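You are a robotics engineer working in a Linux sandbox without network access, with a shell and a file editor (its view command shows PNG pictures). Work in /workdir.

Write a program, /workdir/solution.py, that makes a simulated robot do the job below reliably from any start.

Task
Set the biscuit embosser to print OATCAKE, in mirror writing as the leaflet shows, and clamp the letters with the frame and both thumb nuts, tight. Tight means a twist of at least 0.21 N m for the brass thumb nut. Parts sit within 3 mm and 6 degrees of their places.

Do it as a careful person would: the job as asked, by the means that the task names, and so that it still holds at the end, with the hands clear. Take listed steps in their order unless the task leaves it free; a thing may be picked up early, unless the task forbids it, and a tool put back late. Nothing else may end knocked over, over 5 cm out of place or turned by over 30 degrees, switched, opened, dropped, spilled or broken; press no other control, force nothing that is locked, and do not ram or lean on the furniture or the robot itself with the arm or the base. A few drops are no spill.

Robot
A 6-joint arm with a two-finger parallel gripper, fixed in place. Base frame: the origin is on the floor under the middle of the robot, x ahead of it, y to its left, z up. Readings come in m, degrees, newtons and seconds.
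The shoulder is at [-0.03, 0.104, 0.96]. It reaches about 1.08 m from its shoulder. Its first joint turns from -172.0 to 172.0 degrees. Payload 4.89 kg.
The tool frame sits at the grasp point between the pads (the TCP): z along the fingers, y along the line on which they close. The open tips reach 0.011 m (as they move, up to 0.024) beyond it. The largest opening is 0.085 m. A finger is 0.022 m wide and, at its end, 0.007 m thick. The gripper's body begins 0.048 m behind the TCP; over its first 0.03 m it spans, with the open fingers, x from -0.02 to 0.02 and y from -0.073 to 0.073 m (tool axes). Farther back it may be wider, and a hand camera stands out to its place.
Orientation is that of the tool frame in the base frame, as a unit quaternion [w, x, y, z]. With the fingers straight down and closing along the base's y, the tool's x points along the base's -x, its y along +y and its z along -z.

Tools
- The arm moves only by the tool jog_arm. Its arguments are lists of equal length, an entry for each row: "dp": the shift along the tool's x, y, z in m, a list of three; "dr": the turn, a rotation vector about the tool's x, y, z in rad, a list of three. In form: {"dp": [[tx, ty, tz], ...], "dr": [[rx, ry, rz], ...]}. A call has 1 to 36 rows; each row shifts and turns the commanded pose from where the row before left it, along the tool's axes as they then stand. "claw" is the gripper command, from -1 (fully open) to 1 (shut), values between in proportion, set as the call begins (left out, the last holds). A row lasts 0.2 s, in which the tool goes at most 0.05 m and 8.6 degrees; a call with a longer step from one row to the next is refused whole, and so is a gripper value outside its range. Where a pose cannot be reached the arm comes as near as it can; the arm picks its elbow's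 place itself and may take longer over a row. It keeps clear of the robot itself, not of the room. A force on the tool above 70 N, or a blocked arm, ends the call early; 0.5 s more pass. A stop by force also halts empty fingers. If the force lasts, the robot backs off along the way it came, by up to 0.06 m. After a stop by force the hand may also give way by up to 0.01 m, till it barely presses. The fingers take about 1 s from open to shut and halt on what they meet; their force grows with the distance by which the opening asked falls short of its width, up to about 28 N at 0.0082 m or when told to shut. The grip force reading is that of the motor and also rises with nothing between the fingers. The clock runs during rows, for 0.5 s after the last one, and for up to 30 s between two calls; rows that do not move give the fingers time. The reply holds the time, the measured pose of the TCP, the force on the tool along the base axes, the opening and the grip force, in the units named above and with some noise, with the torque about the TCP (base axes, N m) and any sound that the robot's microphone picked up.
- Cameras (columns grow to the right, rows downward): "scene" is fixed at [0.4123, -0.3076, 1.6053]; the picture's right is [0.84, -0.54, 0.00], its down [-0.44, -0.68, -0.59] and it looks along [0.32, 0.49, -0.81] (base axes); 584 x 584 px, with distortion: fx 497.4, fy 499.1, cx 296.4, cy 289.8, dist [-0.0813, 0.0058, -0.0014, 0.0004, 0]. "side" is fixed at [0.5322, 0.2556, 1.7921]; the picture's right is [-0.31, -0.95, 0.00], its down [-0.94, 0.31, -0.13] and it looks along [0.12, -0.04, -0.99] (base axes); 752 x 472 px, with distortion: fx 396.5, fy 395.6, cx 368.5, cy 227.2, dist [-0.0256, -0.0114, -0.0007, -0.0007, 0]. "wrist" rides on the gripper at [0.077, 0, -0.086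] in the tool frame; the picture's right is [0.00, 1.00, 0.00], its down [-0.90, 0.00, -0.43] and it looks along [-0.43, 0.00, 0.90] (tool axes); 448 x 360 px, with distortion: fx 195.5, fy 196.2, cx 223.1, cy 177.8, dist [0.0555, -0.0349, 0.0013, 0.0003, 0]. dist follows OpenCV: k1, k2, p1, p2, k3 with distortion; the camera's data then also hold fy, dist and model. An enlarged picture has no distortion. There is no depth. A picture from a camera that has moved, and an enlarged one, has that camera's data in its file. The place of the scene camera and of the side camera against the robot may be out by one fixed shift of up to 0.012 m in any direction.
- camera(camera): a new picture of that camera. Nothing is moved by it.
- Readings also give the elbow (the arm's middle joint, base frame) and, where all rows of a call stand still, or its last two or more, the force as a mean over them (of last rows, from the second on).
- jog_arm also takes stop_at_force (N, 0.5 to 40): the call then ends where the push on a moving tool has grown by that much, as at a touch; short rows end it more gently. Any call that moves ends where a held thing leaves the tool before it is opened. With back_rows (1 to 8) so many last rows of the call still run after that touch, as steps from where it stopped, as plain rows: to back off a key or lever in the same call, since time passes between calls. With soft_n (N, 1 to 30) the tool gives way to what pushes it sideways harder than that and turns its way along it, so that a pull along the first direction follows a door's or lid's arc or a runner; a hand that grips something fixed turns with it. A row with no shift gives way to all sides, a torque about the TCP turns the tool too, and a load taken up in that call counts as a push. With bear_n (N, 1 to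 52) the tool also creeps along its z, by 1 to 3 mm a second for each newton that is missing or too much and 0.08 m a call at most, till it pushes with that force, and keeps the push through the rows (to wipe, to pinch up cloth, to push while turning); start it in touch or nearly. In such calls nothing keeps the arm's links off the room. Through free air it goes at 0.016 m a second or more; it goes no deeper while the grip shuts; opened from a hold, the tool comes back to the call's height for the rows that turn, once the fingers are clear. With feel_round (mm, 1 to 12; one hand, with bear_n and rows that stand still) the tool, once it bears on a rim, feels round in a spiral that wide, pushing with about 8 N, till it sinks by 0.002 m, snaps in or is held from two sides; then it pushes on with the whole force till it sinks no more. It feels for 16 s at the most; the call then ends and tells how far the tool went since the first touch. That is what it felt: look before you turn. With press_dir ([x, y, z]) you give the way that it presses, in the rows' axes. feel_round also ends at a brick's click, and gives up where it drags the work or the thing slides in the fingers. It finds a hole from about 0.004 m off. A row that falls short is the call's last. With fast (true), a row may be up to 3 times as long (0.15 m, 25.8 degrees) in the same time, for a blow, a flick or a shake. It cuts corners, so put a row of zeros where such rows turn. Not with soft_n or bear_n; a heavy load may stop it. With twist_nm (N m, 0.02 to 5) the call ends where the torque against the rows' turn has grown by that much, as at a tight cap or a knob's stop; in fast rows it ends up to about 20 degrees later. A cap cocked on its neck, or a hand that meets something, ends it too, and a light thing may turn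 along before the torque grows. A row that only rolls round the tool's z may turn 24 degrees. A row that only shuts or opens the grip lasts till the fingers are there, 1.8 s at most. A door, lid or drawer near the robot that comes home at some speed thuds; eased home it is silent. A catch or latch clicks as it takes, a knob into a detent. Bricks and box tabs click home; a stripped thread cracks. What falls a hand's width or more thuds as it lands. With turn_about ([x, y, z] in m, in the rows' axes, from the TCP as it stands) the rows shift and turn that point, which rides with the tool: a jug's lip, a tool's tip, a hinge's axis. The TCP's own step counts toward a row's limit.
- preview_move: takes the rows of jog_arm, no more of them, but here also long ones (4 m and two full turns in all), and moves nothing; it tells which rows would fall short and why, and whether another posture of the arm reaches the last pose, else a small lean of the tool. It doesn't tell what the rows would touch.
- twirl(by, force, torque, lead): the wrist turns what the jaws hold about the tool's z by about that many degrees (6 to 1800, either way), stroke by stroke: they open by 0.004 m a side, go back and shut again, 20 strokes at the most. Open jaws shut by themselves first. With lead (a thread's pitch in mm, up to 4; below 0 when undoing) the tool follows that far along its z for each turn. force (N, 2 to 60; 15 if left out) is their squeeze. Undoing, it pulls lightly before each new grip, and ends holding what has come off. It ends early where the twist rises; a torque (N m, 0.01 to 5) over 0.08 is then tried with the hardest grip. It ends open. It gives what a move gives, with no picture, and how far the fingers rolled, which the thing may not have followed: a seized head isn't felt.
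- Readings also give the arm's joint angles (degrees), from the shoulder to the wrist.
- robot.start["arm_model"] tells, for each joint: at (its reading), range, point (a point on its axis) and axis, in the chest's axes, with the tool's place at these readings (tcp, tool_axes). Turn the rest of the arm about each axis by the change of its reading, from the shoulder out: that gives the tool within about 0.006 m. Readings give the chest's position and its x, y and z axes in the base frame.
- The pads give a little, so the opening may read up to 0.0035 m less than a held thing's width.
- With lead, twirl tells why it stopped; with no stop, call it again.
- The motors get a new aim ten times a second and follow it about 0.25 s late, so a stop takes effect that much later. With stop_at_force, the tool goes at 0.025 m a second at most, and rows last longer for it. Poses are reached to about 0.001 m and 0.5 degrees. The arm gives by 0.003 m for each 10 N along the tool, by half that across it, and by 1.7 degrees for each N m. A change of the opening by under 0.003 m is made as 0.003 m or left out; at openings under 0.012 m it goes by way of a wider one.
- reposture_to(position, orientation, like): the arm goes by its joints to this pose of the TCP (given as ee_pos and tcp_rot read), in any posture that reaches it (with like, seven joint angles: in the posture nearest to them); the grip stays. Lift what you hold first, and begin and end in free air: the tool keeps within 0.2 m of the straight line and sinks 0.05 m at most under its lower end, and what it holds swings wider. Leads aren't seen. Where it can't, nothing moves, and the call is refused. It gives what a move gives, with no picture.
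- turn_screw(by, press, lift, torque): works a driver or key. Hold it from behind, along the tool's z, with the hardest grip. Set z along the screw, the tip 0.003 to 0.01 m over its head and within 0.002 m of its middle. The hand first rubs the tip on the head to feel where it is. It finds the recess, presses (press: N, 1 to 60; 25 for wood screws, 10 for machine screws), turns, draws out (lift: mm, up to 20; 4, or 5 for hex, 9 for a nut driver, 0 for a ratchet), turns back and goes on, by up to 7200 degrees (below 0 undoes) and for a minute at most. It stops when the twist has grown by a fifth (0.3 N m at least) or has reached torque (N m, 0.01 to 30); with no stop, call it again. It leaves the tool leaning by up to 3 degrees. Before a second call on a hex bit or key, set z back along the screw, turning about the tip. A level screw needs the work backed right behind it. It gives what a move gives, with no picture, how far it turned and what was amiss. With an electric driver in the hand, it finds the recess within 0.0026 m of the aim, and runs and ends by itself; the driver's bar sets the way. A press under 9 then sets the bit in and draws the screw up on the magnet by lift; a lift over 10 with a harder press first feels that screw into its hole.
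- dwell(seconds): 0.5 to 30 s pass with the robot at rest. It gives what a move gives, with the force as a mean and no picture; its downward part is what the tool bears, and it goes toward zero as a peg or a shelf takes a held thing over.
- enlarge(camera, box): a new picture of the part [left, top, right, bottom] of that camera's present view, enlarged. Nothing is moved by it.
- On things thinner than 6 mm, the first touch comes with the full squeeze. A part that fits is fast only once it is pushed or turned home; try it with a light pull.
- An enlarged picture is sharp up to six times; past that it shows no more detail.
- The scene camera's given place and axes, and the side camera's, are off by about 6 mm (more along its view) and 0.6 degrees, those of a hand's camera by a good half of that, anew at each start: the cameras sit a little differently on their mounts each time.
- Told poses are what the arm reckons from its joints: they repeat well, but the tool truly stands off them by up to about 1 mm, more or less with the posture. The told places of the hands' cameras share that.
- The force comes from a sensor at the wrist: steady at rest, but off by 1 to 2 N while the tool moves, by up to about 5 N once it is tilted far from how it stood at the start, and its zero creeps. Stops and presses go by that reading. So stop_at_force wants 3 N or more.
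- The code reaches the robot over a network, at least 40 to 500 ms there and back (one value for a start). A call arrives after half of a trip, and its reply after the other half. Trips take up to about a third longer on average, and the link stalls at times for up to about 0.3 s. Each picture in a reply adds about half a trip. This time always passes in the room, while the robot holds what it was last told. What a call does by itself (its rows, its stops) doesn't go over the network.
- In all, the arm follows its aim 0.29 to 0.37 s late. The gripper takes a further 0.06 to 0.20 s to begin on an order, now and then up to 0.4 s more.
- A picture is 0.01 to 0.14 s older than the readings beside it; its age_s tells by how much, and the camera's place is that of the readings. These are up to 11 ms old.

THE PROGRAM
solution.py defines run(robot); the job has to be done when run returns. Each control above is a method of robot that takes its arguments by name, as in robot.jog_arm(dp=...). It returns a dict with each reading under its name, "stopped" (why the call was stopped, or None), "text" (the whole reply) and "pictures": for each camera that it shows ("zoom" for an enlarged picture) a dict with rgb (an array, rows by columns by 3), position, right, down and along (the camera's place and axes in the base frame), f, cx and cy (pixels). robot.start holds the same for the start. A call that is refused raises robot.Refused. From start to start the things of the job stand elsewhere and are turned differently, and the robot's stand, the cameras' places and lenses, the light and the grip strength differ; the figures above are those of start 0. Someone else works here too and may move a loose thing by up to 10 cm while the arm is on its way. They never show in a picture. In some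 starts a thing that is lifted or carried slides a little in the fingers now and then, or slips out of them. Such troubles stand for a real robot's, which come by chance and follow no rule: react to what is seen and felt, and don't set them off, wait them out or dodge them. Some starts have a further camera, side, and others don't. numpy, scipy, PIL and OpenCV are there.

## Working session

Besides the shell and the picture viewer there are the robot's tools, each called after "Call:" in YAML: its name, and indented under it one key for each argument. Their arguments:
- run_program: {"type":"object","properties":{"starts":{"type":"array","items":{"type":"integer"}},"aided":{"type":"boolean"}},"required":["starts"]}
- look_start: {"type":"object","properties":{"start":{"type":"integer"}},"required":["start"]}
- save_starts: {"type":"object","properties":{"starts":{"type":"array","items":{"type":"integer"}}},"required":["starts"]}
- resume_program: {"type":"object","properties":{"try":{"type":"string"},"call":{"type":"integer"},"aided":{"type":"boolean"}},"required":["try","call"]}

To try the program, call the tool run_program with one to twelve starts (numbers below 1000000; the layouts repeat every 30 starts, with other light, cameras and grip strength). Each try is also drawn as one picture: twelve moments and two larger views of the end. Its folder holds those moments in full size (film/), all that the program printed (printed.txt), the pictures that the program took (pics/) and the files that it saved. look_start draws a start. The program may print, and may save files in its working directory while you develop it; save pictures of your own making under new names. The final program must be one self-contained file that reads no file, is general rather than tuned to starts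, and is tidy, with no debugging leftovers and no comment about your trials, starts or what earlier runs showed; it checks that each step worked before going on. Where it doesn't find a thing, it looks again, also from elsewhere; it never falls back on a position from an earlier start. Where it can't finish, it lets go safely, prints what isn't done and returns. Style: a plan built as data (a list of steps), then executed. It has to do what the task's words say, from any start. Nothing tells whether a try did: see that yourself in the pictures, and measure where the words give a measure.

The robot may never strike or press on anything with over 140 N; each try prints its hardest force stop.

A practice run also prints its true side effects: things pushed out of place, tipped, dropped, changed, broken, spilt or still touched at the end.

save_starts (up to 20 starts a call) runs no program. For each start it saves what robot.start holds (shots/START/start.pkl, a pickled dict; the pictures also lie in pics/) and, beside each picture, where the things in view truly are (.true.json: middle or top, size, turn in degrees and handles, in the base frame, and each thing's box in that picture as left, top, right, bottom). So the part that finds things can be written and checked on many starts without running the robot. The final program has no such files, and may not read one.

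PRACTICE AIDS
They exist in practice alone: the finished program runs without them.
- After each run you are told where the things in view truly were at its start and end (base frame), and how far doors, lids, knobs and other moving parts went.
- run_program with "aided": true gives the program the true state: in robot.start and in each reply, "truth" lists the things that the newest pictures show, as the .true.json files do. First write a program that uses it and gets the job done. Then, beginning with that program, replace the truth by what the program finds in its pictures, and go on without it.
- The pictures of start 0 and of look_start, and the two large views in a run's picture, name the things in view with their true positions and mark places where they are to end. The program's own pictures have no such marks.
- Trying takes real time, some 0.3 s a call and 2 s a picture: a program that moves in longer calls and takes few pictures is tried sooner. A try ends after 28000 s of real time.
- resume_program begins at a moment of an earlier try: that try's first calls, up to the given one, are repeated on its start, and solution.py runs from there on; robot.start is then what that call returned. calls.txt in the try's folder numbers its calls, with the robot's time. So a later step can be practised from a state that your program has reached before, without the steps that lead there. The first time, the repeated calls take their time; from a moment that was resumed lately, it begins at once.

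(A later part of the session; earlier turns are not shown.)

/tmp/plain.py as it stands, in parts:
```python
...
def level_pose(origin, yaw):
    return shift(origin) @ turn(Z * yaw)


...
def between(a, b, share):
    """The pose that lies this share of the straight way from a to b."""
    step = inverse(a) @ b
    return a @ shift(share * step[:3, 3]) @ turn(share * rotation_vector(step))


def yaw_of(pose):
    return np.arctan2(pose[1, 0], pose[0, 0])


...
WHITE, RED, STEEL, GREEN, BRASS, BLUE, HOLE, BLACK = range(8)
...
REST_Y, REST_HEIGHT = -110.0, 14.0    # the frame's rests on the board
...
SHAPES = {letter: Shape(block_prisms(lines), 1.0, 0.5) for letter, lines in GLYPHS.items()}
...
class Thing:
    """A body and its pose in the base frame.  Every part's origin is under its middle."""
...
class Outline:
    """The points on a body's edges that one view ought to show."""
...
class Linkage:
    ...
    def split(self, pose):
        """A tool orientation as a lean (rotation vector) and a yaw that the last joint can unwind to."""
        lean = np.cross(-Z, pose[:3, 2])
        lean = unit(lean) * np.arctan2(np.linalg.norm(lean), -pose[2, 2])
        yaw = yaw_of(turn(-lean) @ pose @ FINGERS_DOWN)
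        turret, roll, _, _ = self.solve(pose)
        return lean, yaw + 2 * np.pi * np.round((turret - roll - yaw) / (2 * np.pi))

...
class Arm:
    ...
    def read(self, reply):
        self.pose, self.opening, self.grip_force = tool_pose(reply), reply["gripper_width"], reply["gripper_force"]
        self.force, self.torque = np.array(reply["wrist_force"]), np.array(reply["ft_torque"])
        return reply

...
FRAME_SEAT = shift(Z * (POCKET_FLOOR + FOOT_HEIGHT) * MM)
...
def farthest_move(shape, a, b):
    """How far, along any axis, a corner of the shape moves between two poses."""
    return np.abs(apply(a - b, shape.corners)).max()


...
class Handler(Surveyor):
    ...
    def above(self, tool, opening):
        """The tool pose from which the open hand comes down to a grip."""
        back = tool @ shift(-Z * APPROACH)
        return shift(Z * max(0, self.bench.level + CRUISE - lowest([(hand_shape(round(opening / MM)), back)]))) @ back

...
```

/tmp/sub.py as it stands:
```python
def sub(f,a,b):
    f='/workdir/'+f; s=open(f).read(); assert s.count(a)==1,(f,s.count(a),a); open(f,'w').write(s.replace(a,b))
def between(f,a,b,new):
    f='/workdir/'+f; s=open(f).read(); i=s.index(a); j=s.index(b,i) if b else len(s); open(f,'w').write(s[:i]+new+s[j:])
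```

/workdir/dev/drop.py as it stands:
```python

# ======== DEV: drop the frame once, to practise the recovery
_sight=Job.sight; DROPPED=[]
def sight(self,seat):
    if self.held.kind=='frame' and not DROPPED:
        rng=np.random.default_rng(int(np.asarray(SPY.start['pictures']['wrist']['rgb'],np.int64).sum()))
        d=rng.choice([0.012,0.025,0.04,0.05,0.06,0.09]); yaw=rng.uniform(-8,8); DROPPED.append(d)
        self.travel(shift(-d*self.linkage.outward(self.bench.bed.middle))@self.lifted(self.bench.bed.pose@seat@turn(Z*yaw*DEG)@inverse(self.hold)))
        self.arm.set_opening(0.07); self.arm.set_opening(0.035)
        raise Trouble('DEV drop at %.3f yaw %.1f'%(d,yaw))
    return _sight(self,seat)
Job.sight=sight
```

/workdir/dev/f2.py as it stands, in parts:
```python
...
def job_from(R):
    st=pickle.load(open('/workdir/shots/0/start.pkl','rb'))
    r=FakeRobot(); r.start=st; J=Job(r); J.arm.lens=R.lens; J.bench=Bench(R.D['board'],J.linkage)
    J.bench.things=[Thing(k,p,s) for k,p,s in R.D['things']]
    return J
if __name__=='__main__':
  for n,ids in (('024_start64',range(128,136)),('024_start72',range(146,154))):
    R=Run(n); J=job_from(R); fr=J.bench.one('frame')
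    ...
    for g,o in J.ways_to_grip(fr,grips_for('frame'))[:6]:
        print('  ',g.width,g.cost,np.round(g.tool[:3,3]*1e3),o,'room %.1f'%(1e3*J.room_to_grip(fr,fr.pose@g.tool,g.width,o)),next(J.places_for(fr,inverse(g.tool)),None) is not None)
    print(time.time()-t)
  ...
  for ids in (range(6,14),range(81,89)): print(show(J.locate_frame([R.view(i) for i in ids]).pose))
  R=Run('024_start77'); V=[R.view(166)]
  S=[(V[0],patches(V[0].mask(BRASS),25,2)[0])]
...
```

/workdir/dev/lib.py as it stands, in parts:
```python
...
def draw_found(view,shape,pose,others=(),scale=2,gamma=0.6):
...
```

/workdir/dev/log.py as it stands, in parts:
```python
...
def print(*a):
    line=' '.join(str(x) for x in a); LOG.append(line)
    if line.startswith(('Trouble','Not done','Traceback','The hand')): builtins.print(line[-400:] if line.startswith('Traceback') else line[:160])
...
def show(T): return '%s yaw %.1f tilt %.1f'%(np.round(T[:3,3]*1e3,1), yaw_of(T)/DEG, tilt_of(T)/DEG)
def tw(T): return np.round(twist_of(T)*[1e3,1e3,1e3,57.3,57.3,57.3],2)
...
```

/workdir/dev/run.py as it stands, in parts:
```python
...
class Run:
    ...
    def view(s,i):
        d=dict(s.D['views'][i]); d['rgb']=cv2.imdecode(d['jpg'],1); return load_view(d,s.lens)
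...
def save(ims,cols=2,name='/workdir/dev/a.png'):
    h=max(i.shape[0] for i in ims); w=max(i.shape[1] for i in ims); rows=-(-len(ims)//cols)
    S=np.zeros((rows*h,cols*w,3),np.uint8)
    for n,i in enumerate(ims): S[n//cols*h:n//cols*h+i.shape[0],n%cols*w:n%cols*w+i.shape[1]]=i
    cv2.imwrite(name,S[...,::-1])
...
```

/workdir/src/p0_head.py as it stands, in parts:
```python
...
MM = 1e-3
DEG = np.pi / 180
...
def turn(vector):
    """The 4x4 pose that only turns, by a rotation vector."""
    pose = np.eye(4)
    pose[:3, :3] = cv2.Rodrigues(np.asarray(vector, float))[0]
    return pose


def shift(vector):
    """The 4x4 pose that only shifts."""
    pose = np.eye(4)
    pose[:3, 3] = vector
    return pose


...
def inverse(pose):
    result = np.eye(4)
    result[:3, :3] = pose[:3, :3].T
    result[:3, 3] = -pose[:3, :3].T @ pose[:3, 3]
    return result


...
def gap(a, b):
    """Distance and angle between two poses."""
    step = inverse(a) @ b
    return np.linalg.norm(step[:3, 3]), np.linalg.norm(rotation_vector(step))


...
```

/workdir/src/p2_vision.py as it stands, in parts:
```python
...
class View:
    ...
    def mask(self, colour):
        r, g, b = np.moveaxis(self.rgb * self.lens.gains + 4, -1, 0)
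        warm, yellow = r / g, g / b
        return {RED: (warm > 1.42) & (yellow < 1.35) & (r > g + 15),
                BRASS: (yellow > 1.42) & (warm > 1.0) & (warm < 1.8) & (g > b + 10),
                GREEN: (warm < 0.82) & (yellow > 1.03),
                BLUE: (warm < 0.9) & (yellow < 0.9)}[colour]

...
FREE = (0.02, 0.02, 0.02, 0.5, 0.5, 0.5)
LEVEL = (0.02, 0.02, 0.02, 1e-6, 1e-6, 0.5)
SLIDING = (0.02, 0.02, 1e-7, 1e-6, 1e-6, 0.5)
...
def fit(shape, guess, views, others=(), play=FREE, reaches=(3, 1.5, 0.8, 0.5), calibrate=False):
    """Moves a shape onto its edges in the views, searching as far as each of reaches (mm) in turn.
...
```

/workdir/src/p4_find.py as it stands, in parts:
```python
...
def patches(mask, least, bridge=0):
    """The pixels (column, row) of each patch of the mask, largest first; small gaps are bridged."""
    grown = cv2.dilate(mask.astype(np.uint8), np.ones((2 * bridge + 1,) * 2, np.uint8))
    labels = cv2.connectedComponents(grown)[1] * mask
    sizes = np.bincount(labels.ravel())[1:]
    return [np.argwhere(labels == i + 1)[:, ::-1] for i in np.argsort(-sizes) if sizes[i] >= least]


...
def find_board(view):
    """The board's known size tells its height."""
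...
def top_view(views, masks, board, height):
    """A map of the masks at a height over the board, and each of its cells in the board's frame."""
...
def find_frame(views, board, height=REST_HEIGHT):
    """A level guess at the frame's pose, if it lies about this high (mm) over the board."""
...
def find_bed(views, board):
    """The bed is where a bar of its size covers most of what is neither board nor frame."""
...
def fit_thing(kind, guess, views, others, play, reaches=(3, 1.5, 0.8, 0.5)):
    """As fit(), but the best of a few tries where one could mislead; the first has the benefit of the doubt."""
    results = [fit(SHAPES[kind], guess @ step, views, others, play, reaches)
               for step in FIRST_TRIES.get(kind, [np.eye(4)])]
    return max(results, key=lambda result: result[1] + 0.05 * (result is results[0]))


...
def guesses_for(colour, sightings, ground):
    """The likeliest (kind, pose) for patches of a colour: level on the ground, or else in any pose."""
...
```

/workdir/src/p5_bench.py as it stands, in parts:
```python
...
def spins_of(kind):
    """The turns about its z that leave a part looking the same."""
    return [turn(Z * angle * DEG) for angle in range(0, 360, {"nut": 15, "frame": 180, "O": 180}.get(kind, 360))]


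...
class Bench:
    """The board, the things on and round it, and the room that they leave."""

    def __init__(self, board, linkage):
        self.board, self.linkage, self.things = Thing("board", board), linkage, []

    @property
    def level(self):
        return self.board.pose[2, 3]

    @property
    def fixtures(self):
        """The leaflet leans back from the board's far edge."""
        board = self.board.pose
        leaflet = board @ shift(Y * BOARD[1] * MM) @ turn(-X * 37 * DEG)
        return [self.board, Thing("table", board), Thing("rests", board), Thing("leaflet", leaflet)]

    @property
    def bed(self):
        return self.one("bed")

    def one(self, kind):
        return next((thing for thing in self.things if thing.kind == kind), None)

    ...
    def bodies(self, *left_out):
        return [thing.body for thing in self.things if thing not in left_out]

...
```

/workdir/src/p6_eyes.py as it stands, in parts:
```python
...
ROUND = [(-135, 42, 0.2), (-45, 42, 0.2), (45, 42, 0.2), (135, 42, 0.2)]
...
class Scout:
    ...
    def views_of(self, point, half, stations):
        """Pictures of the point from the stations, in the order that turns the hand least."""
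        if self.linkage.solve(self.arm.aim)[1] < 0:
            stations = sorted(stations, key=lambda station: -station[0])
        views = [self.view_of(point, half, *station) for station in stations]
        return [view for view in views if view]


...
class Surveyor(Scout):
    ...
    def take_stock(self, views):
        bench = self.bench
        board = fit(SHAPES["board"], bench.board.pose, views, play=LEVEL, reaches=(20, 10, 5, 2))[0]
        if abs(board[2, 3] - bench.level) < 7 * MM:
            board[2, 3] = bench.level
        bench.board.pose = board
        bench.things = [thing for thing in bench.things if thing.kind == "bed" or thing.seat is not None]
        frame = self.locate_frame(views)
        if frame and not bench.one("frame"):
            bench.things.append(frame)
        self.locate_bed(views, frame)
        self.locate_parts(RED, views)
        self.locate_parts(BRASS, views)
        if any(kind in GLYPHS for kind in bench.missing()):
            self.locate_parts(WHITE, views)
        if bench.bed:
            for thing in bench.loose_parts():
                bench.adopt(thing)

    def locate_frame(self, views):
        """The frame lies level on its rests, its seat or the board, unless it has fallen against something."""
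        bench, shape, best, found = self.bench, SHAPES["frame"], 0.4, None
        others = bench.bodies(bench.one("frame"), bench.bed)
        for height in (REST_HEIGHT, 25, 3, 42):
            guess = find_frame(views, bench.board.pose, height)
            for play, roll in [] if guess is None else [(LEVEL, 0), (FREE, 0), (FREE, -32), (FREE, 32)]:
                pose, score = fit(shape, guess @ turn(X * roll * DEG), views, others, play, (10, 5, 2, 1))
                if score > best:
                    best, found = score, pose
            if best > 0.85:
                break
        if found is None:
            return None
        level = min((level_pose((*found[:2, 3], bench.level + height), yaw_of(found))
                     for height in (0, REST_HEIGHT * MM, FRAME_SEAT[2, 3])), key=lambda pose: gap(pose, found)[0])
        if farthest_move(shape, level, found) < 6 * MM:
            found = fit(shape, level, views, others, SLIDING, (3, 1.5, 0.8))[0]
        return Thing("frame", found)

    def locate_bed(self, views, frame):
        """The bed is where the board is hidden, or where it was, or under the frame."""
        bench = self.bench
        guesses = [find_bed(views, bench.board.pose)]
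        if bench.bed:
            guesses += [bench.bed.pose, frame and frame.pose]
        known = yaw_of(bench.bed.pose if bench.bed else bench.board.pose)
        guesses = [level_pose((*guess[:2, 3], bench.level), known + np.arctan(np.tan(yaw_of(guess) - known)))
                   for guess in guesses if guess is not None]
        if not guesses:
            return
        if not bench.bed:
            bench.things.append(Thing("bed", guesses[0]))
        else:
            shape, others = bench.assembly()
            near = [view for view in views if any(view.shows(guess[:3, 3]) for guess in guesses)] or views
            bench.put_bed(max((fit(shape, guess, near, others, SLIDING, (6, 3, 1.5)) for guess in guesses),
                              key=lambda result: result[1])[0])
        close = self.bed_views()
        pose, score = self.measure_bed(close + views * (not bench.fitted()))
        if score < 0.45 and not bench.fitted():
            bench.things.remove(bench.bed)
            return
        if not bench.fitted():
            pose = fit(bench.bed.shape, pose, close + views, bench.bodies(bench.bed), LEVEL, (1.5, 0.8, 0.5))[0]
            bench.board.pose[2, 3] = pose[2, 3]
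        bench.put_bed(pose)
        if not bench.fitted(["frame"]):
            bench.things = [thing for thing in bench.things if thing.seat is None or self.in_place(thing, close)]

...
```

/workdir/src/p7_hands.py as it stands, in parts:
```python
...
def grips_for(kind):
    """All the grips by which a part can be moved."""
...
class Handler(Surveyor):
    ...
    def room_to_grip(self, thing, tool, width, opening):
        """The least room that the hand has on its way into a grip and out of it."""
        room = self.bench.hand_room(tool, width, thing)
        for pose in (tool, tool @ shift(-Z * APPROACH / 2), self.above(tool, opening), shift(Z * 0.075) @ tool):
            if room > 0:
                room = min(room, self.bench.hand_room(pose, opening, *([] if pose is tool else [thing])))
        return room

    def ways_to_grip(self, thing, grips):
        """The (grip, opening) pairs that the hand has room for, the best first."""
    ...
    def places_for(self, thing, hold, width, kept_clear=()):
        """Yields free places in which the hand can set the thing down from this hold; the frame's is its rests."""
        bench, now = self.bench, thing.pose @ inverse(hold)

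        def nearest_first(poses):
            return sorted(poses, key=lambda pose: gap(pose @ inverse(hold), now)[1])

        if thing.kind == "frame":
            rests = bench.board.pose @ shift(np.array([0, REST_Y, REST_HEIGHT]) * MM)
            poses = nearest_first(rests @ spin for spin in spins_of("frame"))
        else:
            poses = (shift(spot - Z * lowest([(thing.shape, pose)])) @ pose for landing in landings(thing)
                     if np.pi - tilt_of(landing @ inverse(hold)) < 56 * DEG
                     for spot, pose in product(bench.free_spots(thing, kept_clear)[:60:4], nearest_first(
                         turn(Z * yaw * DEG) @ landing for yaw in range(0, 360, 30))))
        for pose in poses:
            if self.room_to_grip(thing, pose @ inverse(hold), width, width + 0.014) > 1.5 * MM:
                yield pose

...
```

View /workdir/dev/a.png

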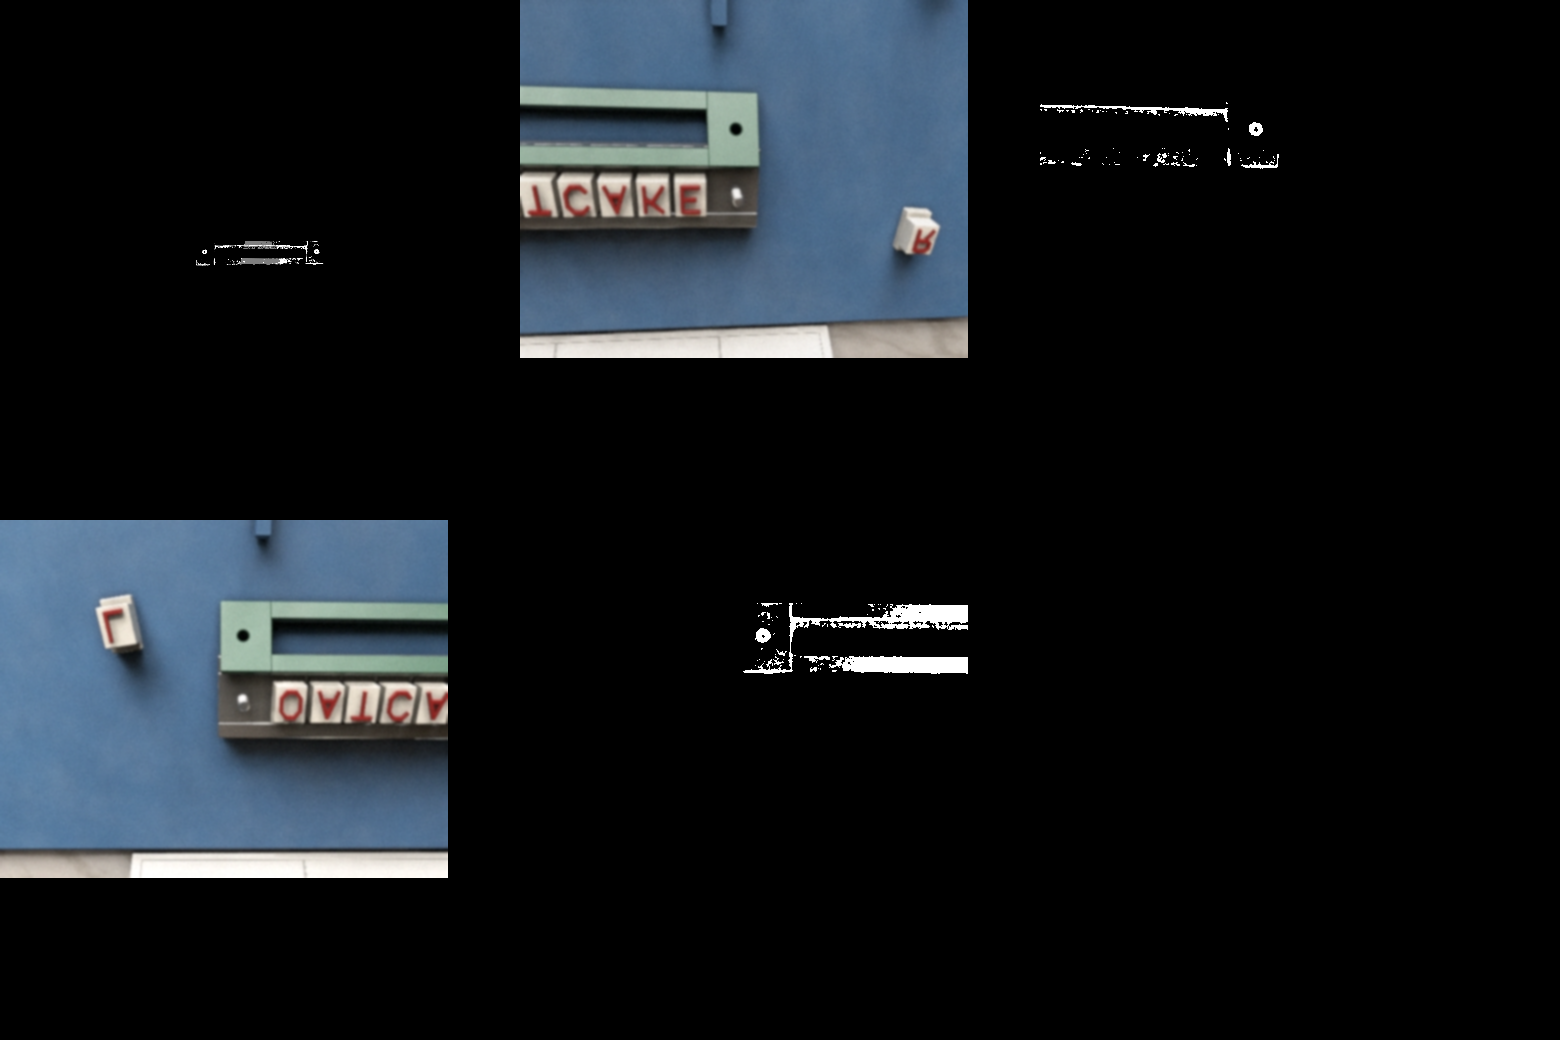

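```bash
cd /workdir; cat > /tmp/e6.py <<'E'
exec(open('/tmp/sub.py').read())
sub('src/p2_vision.py','GREEN: (warm < 0.82) & (yellow > 1.03),','GREEN: (warm < 0.88) & (yellow > 1.0),')
sub('src/p6_eyes.py','''        others = bench.bodies(bench.one("frame"), bench.bed)
        for height in (REST_HEIGHT, 25, 3, 42):
            guess = find_frame(views, bench.board.pose, height)
            for play, roll in [] if guess is None else [(LEVEL, 0), (FREE, 0), (FREE, -32), (FREE, 32)]:
                pose, score = fit(shape, guess @ turn(X * roll * DEG), views, others, play, (10, 5, 2, 1))
''','''        others = bench.bodies(bench.one("frame"), bench.bed)
        guesses = [find_frame(views, bench.board.pose, height) for height in (REST_HEIGHT, 25, 3, 42)]
        guesses = [guess for guess in guesses if guess is not None]
        if guesses and not bench.one("frame") and gap(guesses[0], bench.frame_place)[0] > 0.015:
            views = views + self.views_of(guesses[0][:3, 3], 0.14, [(*station[:2], 0.28) for station in ROUND])
        for guess in guesses:
            for play, roll in (LEVEL, 0), (FREE, 0), (FREE, -32), (FREE, 32):
                pose, score = fit(shape, guess @ turn(X * roll * DEG), views, others, play, (10, 5, 2, 1))
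''')
sub('src/p5_bench.py','''    @property
    def bed(self):''','''    @property
    def frame_place(self):
        """The frame's pose on its rests."""
        return self.board.pose @ shift(np.array([0, REST_Y, REST_HEIGHT]) * MM)

    @property
    def bed(self):''')
sub('src/p7_hands.py','''            rests = bench.board.pose @ shift(np.array([0, REST_Y, REST_HEIGHT]) * MM)
            poses = nearest_first(rests @ spin for spin in spins_of("frame"))
''','''            poses = nearest_first(bench.frame_place @ spin for spin in spins_of("frame"))
''')
E
python3 /tmp/e6.py; cd dev; cat > f4.py <<'E'
from f2 import *
for d in sorted(glob.glob('/workdir/runs/02[24]_*')):
    R=Run(d.split('/')[-1]); V=[R.view(i) for i in range(6,14)]; J=job_from(R); J.bench.things=[]; J.views_of=lambda *a: print('EXTRA') or []
    g,c=top_view(V,[v.mask(GREEN) for v in V],R.D['board'],0.02)
    P=patches(g>0.4,10,3)
    f=J.locate_frame(V); b=find_bed(V,R.D['board']); v0=R.view(0); f0=find_frame([v0],find_board(v0))
    print(d[-11:],[len(p) for p in P[:5]],tw(inverse(J.bench.frame_place)@f.pose),np.round(b[:2,3]*1e3),np.round(f0[:3,3]*1e3))
for n,ids in (('024_start64',range(128,136)),('024_start72',range(146,154))):
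    R=Run(n); J=job_from(R); fr=J.bench.one('frame'); J.views_of=lambda *a: []
    f=J.locate_frame([R.view(i) for i in ids]); print(show(f.pose)); fr.pose=f.pose
    for g,o in J.ways_to_grip(fr,grips_for('frame'))[:3]:
        print('  ',g.width,g.cost,np.round(g.tool[:3,3]*1e3),o,'room %.1f'%(1e3*J.room_to_grip(fr,fr.pose@g.tool,g.width,o)),next(J.places_for(fr,inverse(g.tool),g.width),None) is not None)
R=Run('024_start77')
for i in (166,125):
  V=[R.view(i)]
  S=[(V[0],patches(V[0].mask(BRASS),25,2)[0])]
  for k,g in guesses_for(BRASS,S,.7489): p,s=fit_thing(k,g,V,[],SLIDING); print(show(p),s)
E
python3 f4.py
```

```text
022_start35 [2121] [-0.38  0.29 -5.94 28.12  0.31 -0.15] [865. 150.] [724. 149. 762.]
022_start60 [2140] [-0.29 -2.74  0.   -0.    0.    0.15] [866. 200.] [727. 199. 762.]
022_start61 [2171] [ 0.03 -2.63  0.   -0.   -0.   -0.13] [787. 177.] [675. 199. 764.]
022_start62 [2101] [-0.2  -2.54  0.   -0.    0.    0.05] [817. 114.] [676. 149. 763.]
022_start68 [2129] [-0.1  -2.82  0.   -0.    0.    0.02] [866. 150.] [725. 149. 762.]
022_start73 [2153] [ 0.25 -2.44  0.   -0.   -0.    0.15] [895.  62.] [725. 100. 762.]
022_start75 [2108] [-0.18 -2.46 -0.    0.    0.   -0.17] [842. 133.] [676. 100. 762.]
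022_start76 [2128] [-0.09 -2.85  0.   -0.    0.    0.17] [905. 197.] [727. 199. 763.]
022_start80 [2133] [-0.28 -2.53  0.   -0.    0.    0.01] [866. 149.] [724. 149. 762.]
022_start81 [2129] [-0.36 -2.68  0.   -0.    0.   -0.08] [876. 172.] [675. 198. 762.]
022_start85 [2227] [-0.44 -1.8   0.   -0.    0.   -0.06] [960. 138.] [774.  98. 764.]
022_start88 [2134] [-0.18 -3.16  0.   -0.    0.   -0.  ] [866. 200.] [728. 200. 763.]
024_start63 [2127] [-0.15 -2.81  0.   -0.    0.    0.05] [916. 100.] [774. 100. 762.]
024_start64 [2198] [ 0.06 -3.49  0.   -0.    0.   -0.01] [931. 110.] [776. 149. 761.]
024_start69 [2135] [-0.27 -2.75  0.   -0.   -0.   -0.04] [915. 151.] [775. 149. 763.]
024_start71 [2151] [-0.1  -3.11  0.   -0.   -0.    0.09] [913. 165.] [771. 164. 763.]
024_start72 [2161] [-0.16 -3.25  0.   -0.    0.    0.05] [866. 200.] [724. 200. 761.]
024_start77 [2105] [-0.59 -2.32  0.   -0.    0.    0.03] [816. 150.] [676. 150. 763.]
[883.75 102.81 763.92] yaw -77.61 tilt 27.77
   0.036000000000000004 1.0 [-110.    0.   18.] 0.052000000000000005 room 3.0 True
   0.036000000000000004 1.0 [110.   0.  18.] 0.052000000000000005 room 3.0 True
   0.036000000000000004 1.0 [-110.    0.   18.] 0.045000000000000005 room 3.0 True
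[823.53 199.51 759.66] yaw -90.15 tilt 31.07
   0.036000000000000004 5.0 [-110.    0.   23.] 0.052000000000000005 room 1.5 True
   0.036000000000000004 5.75 [-110.    6.   25.] 0.052000000000000005 room 1.6 True
   0.036000000000000004 5.0 [-110.    0.   23.] 0.045000000000000005 room 1.5 True
[682.02 275.74 748.9 ] yaw -1.66 tilt 0.00 0.8088302230314065
[683.19 275.9  764.9 ] yaw -1.94 tilt 180.00 0.9152697810635029
[671.86 309.31 748.9 ] yaw -5.08 tilt 0.00 0.9600158353127474
[673.09 309.89 764.9 ] yaw -4.78 tilt 180.00 0.6558043924044561
```

```bash
cd /workdir/dev; cat > f5.py <<'E'
from f2 import *
R=Run('022_start35'); V=[R.view(i) for i in range(6,14)]; B=R.D['board']; ims=[]
for h in (14,25,3):
  g=find_frame(V,B,h)
  for play,roll in (SLIDING,0),(LEVEL,0),(FREE,0),(FREE,-32),(FREE,32):
    p,s=fit(SHAPES['frame'],g@turn(X*roll*DEG),V,[],play,(10,5,2,1)); print(h,roll,show(p),'%.2f'%s,[len(Outline(v,SHAPES['frame'],p,[]).points) for v in V])
    if h==14 and (play is SLIDING or roll==32): ims+=[draw_found(V[i],SHAPES['frame'],p,[],1.5) for i in (1,5)]
ims+=[draw_found(V[i],SHAPES['board'],B,[],1.5) for i in (1,5)]
save(ims)
E
python3 f5.py
```

```text
14 0 [724.36 149.6  763.96] yaw -90.07 tilt 0.00 0.95 [0, 422, 432, 0, 0, 133, 103, 0]
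14 0 [724.23 149.58 764.94] yaw -90.07 tilt 0.00 0.97 [0, 422, 430, 0, 0, 128, 81, 0]
14 0 [724.09 149.55 765.45] yaw -90.07 tilt 1.37 0.97 [0, 421, 430, 0, 0, 64, 82, 0]
14 -32 [724.1  149.54 765.45] yaw -90.07 tilt 1.40 0.97 [0, 421, 430, 0, 0, 64, 82, 0]
14 32 [727.61 149.62 758.03] yaw -89.94 tilt 28.12 0.98 [0, 514, 538, 0, 0, 71, 68, 0]
25 0 [721.37 149.45 774.96] yaw -90.17 tilt 0.00 0.71 [0, 412, 421, 0, 0, 24, 0, 0]
25 0 [724.24 149.58 764.91] yaw -90.08 tilt 0.00 0.97 [0, 422, 430, 0, 0, 128, 82, 0]
25 0 [724.09 149.55 765.45] yaw -90.07 tilt 1.37 0.97 [0, 421, 430, 0, 0, 64, 82, 0]
25 -32 [724.09 149.55 765.45] yaw -90.07 tilt 1.37 0.97 [0, 421, 430, 0, 0, 64, 82, 0]
25 32 [727.59 149.65 758.15] yaw -89.92 tilt 28.20 0.98 [0, 488, 538, 0, 0, 70, 68, 0]
3 0 [727.91 149.82 752.96] yaw -90.03 tilt 0.00 0.68 [0, 432, 443, 0, 0, 159, 148, 0]
3 0 [724.23 149.58 764.97] yaw -90.07 tilt 0.00 0.97 [0, 422, 430, 0, 0, 128, 80, 0]
3 0 [724.1  149.55 765.45] yaw -90.07 tilt 1.36 0.97 [0, 421, 430, 0, 0, 64, 82, 0]
3 -32 [724.09 149.55 765.45] yaw -90.07 tilt 1.39 0.97 [0, 421, 430, 0, 0, 64, 82, 0]
3 32 [727.62 149.62 758.02] yaw -89.94 tilt 28.14 0.98 [0, 488, 538, 0, 0, 71, 68, 0]
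```

View /workdir/dev/a.png

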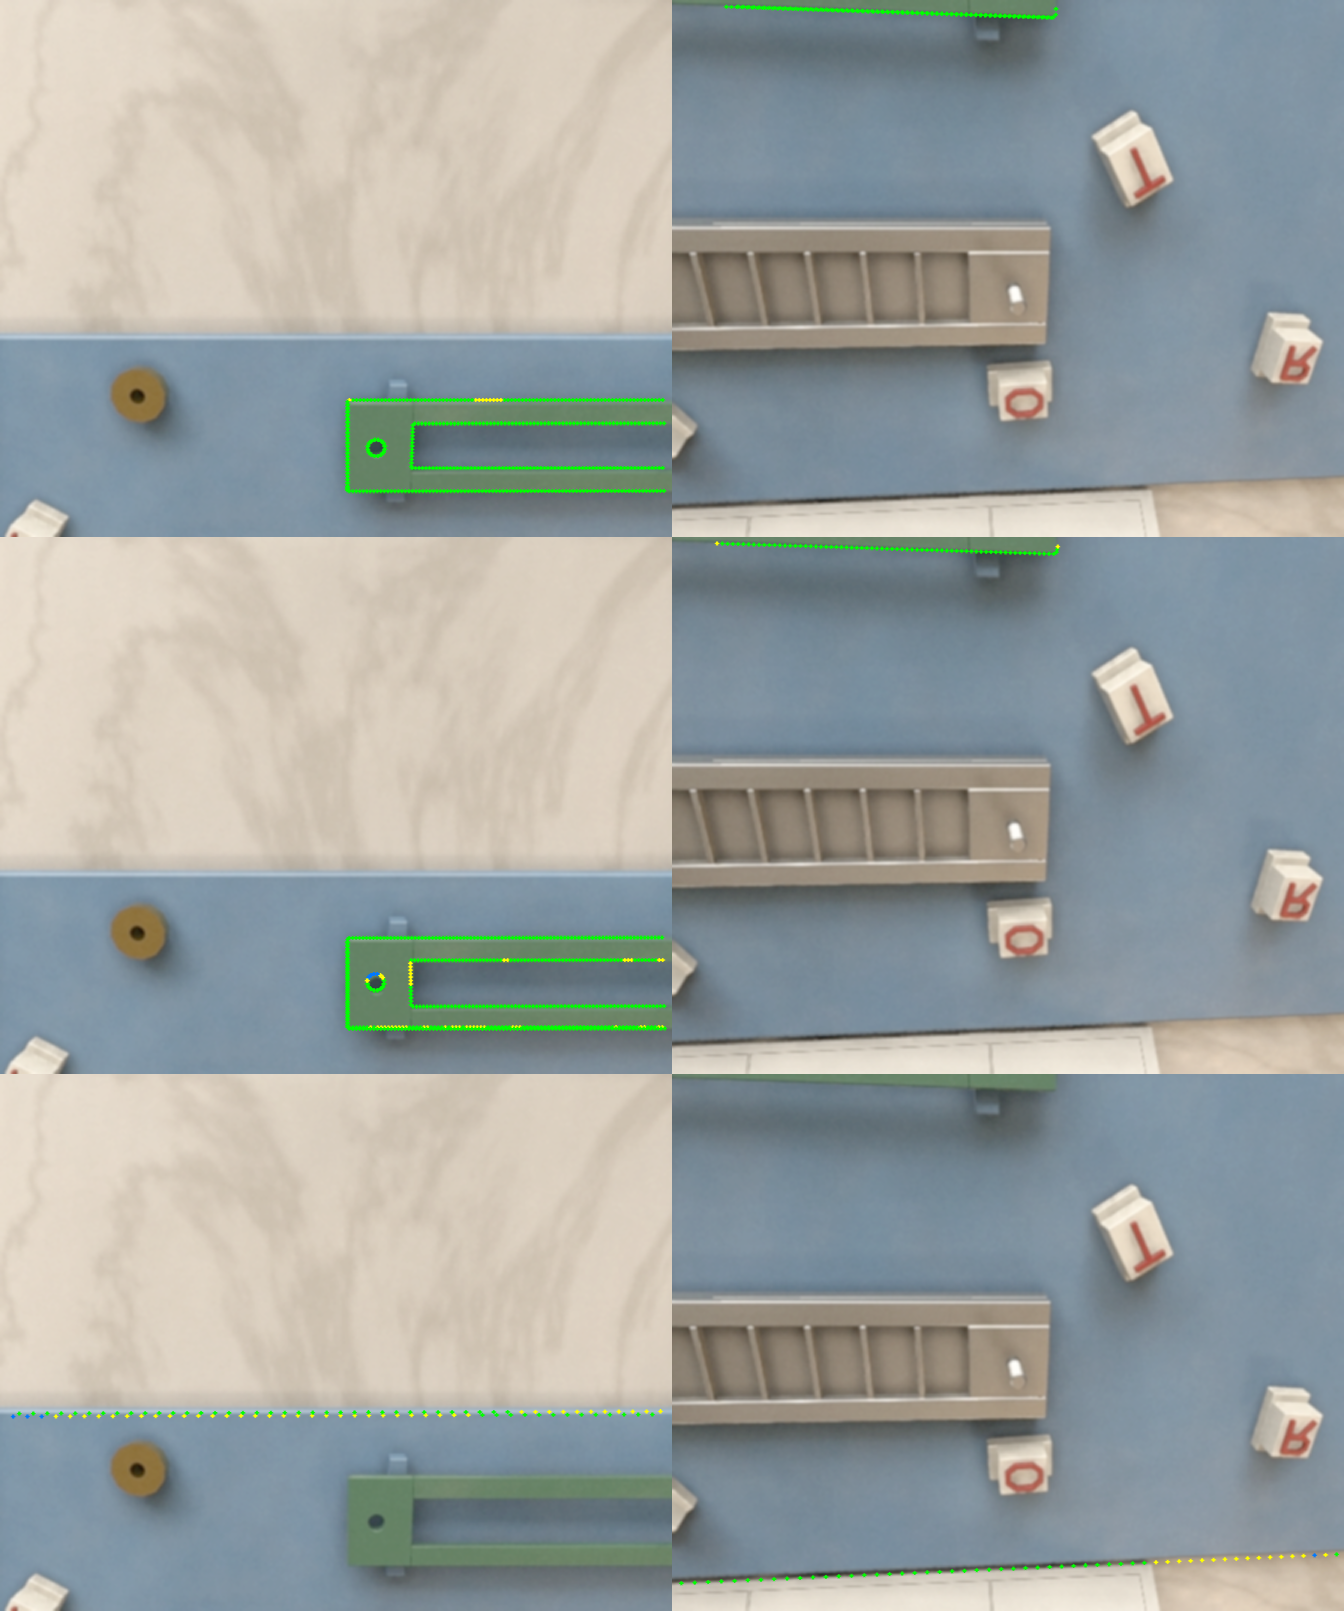

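```bash
cd /workdir; cat > /tmp/e7.py <<'E'
exec(open('/tmp/sub.py').read())
between('src/p6_eyes.py','    def locate_frame(','    def locate_bed(','''    def locate_frame(self, views):
        """The frame lies on its rests, unless it has fallen or been moved."""
        bench, shape = self.bench, SHAPES["frame"]
        guesses = [find_frame(views, bench.board.pose, height) for height in (REST_HEIGHT, 25, 3, 42)]
        guesses = [guess for guess in guesses if guess is not None]
        if not guesses:
            return
        pose, score = fit(shape, guesses[0], views, bench.bodies(bench.bed), SLIDING, (8, 4, 2, 1))
        if score < 0.7 or gap(pose, bench.frame_place)[0] > 0.015 or "frame" in self.doubtful:
            pose, score = self.inspect_frame(guesses, views)
        if score > 0.4:
            bench.things.append(Thing("frame", pose))

    def inspect_frame(self, guesses, views):
        """The frame's pose and score, from all round: it may lean on something, which does not show from above."""
        bench, shape = self.bench, SHAPES["frame"]
        views = views + self.views_of(guesses[0][:3, 3], 0.14, [(bearing, slant, 0.28) for bearing, slant, _ in ROUND])
        pose, score = max((fit(shape, guess @ turn(X * roll * DEG), views, bench.bodies(bench.bed), FREE, (10, 5, 2, 1))
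                           for guess, roll in product(guesses, (0, -32, 32))), key=lambda result: result[1])
        level = min((level_pose((*pose[:2, 3], bench.level + height), yaw_of(pose))
                     for height in (0, REST_HEIGHT * MM, FRAME_SEAT[2, 3])), key=lambda level: gap(level, pose)[0])
        return level if farthest_move(shape, level, pose) < 4 * MM else pose, score

''')
sub('src/p6_eyes.py','''        frame = self.locate_frame(views)
        if frame and not bench.one("frame"):
            bench.things.append(frame)
        self.locate_bed(views, frame)
''','''        if not bench.one("frame"):
            self.locate_frame(views)
        self.locate_bed(views)
''')
sub('src/p6_eyes.py','def locate_bed(self, views, frame):','def locate_bed(self, views):')
sub('src/p6_eyes.py','frame and frame.pose]','find_frame(views, bench.board.pose, FRAME_SEAT[2, 3] / MM)]')
sub('dev/drop.py','[0.012,0.025,0.04,0.05,0.06,0.09]','[0.008,0.012,0.02,0.025,0.035,0.11]')
E
python3 /tmp/e7.py;  cat src/p[0-9]*.py > /tmp/plain.py; python3 dev/names.py /tmp/plain.py; ./build.sh dev/log.py dev/drop.py
```

```text
undefined set()
unused ['run']
unknown attrs set()
long lines []
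2021 solution.py
```

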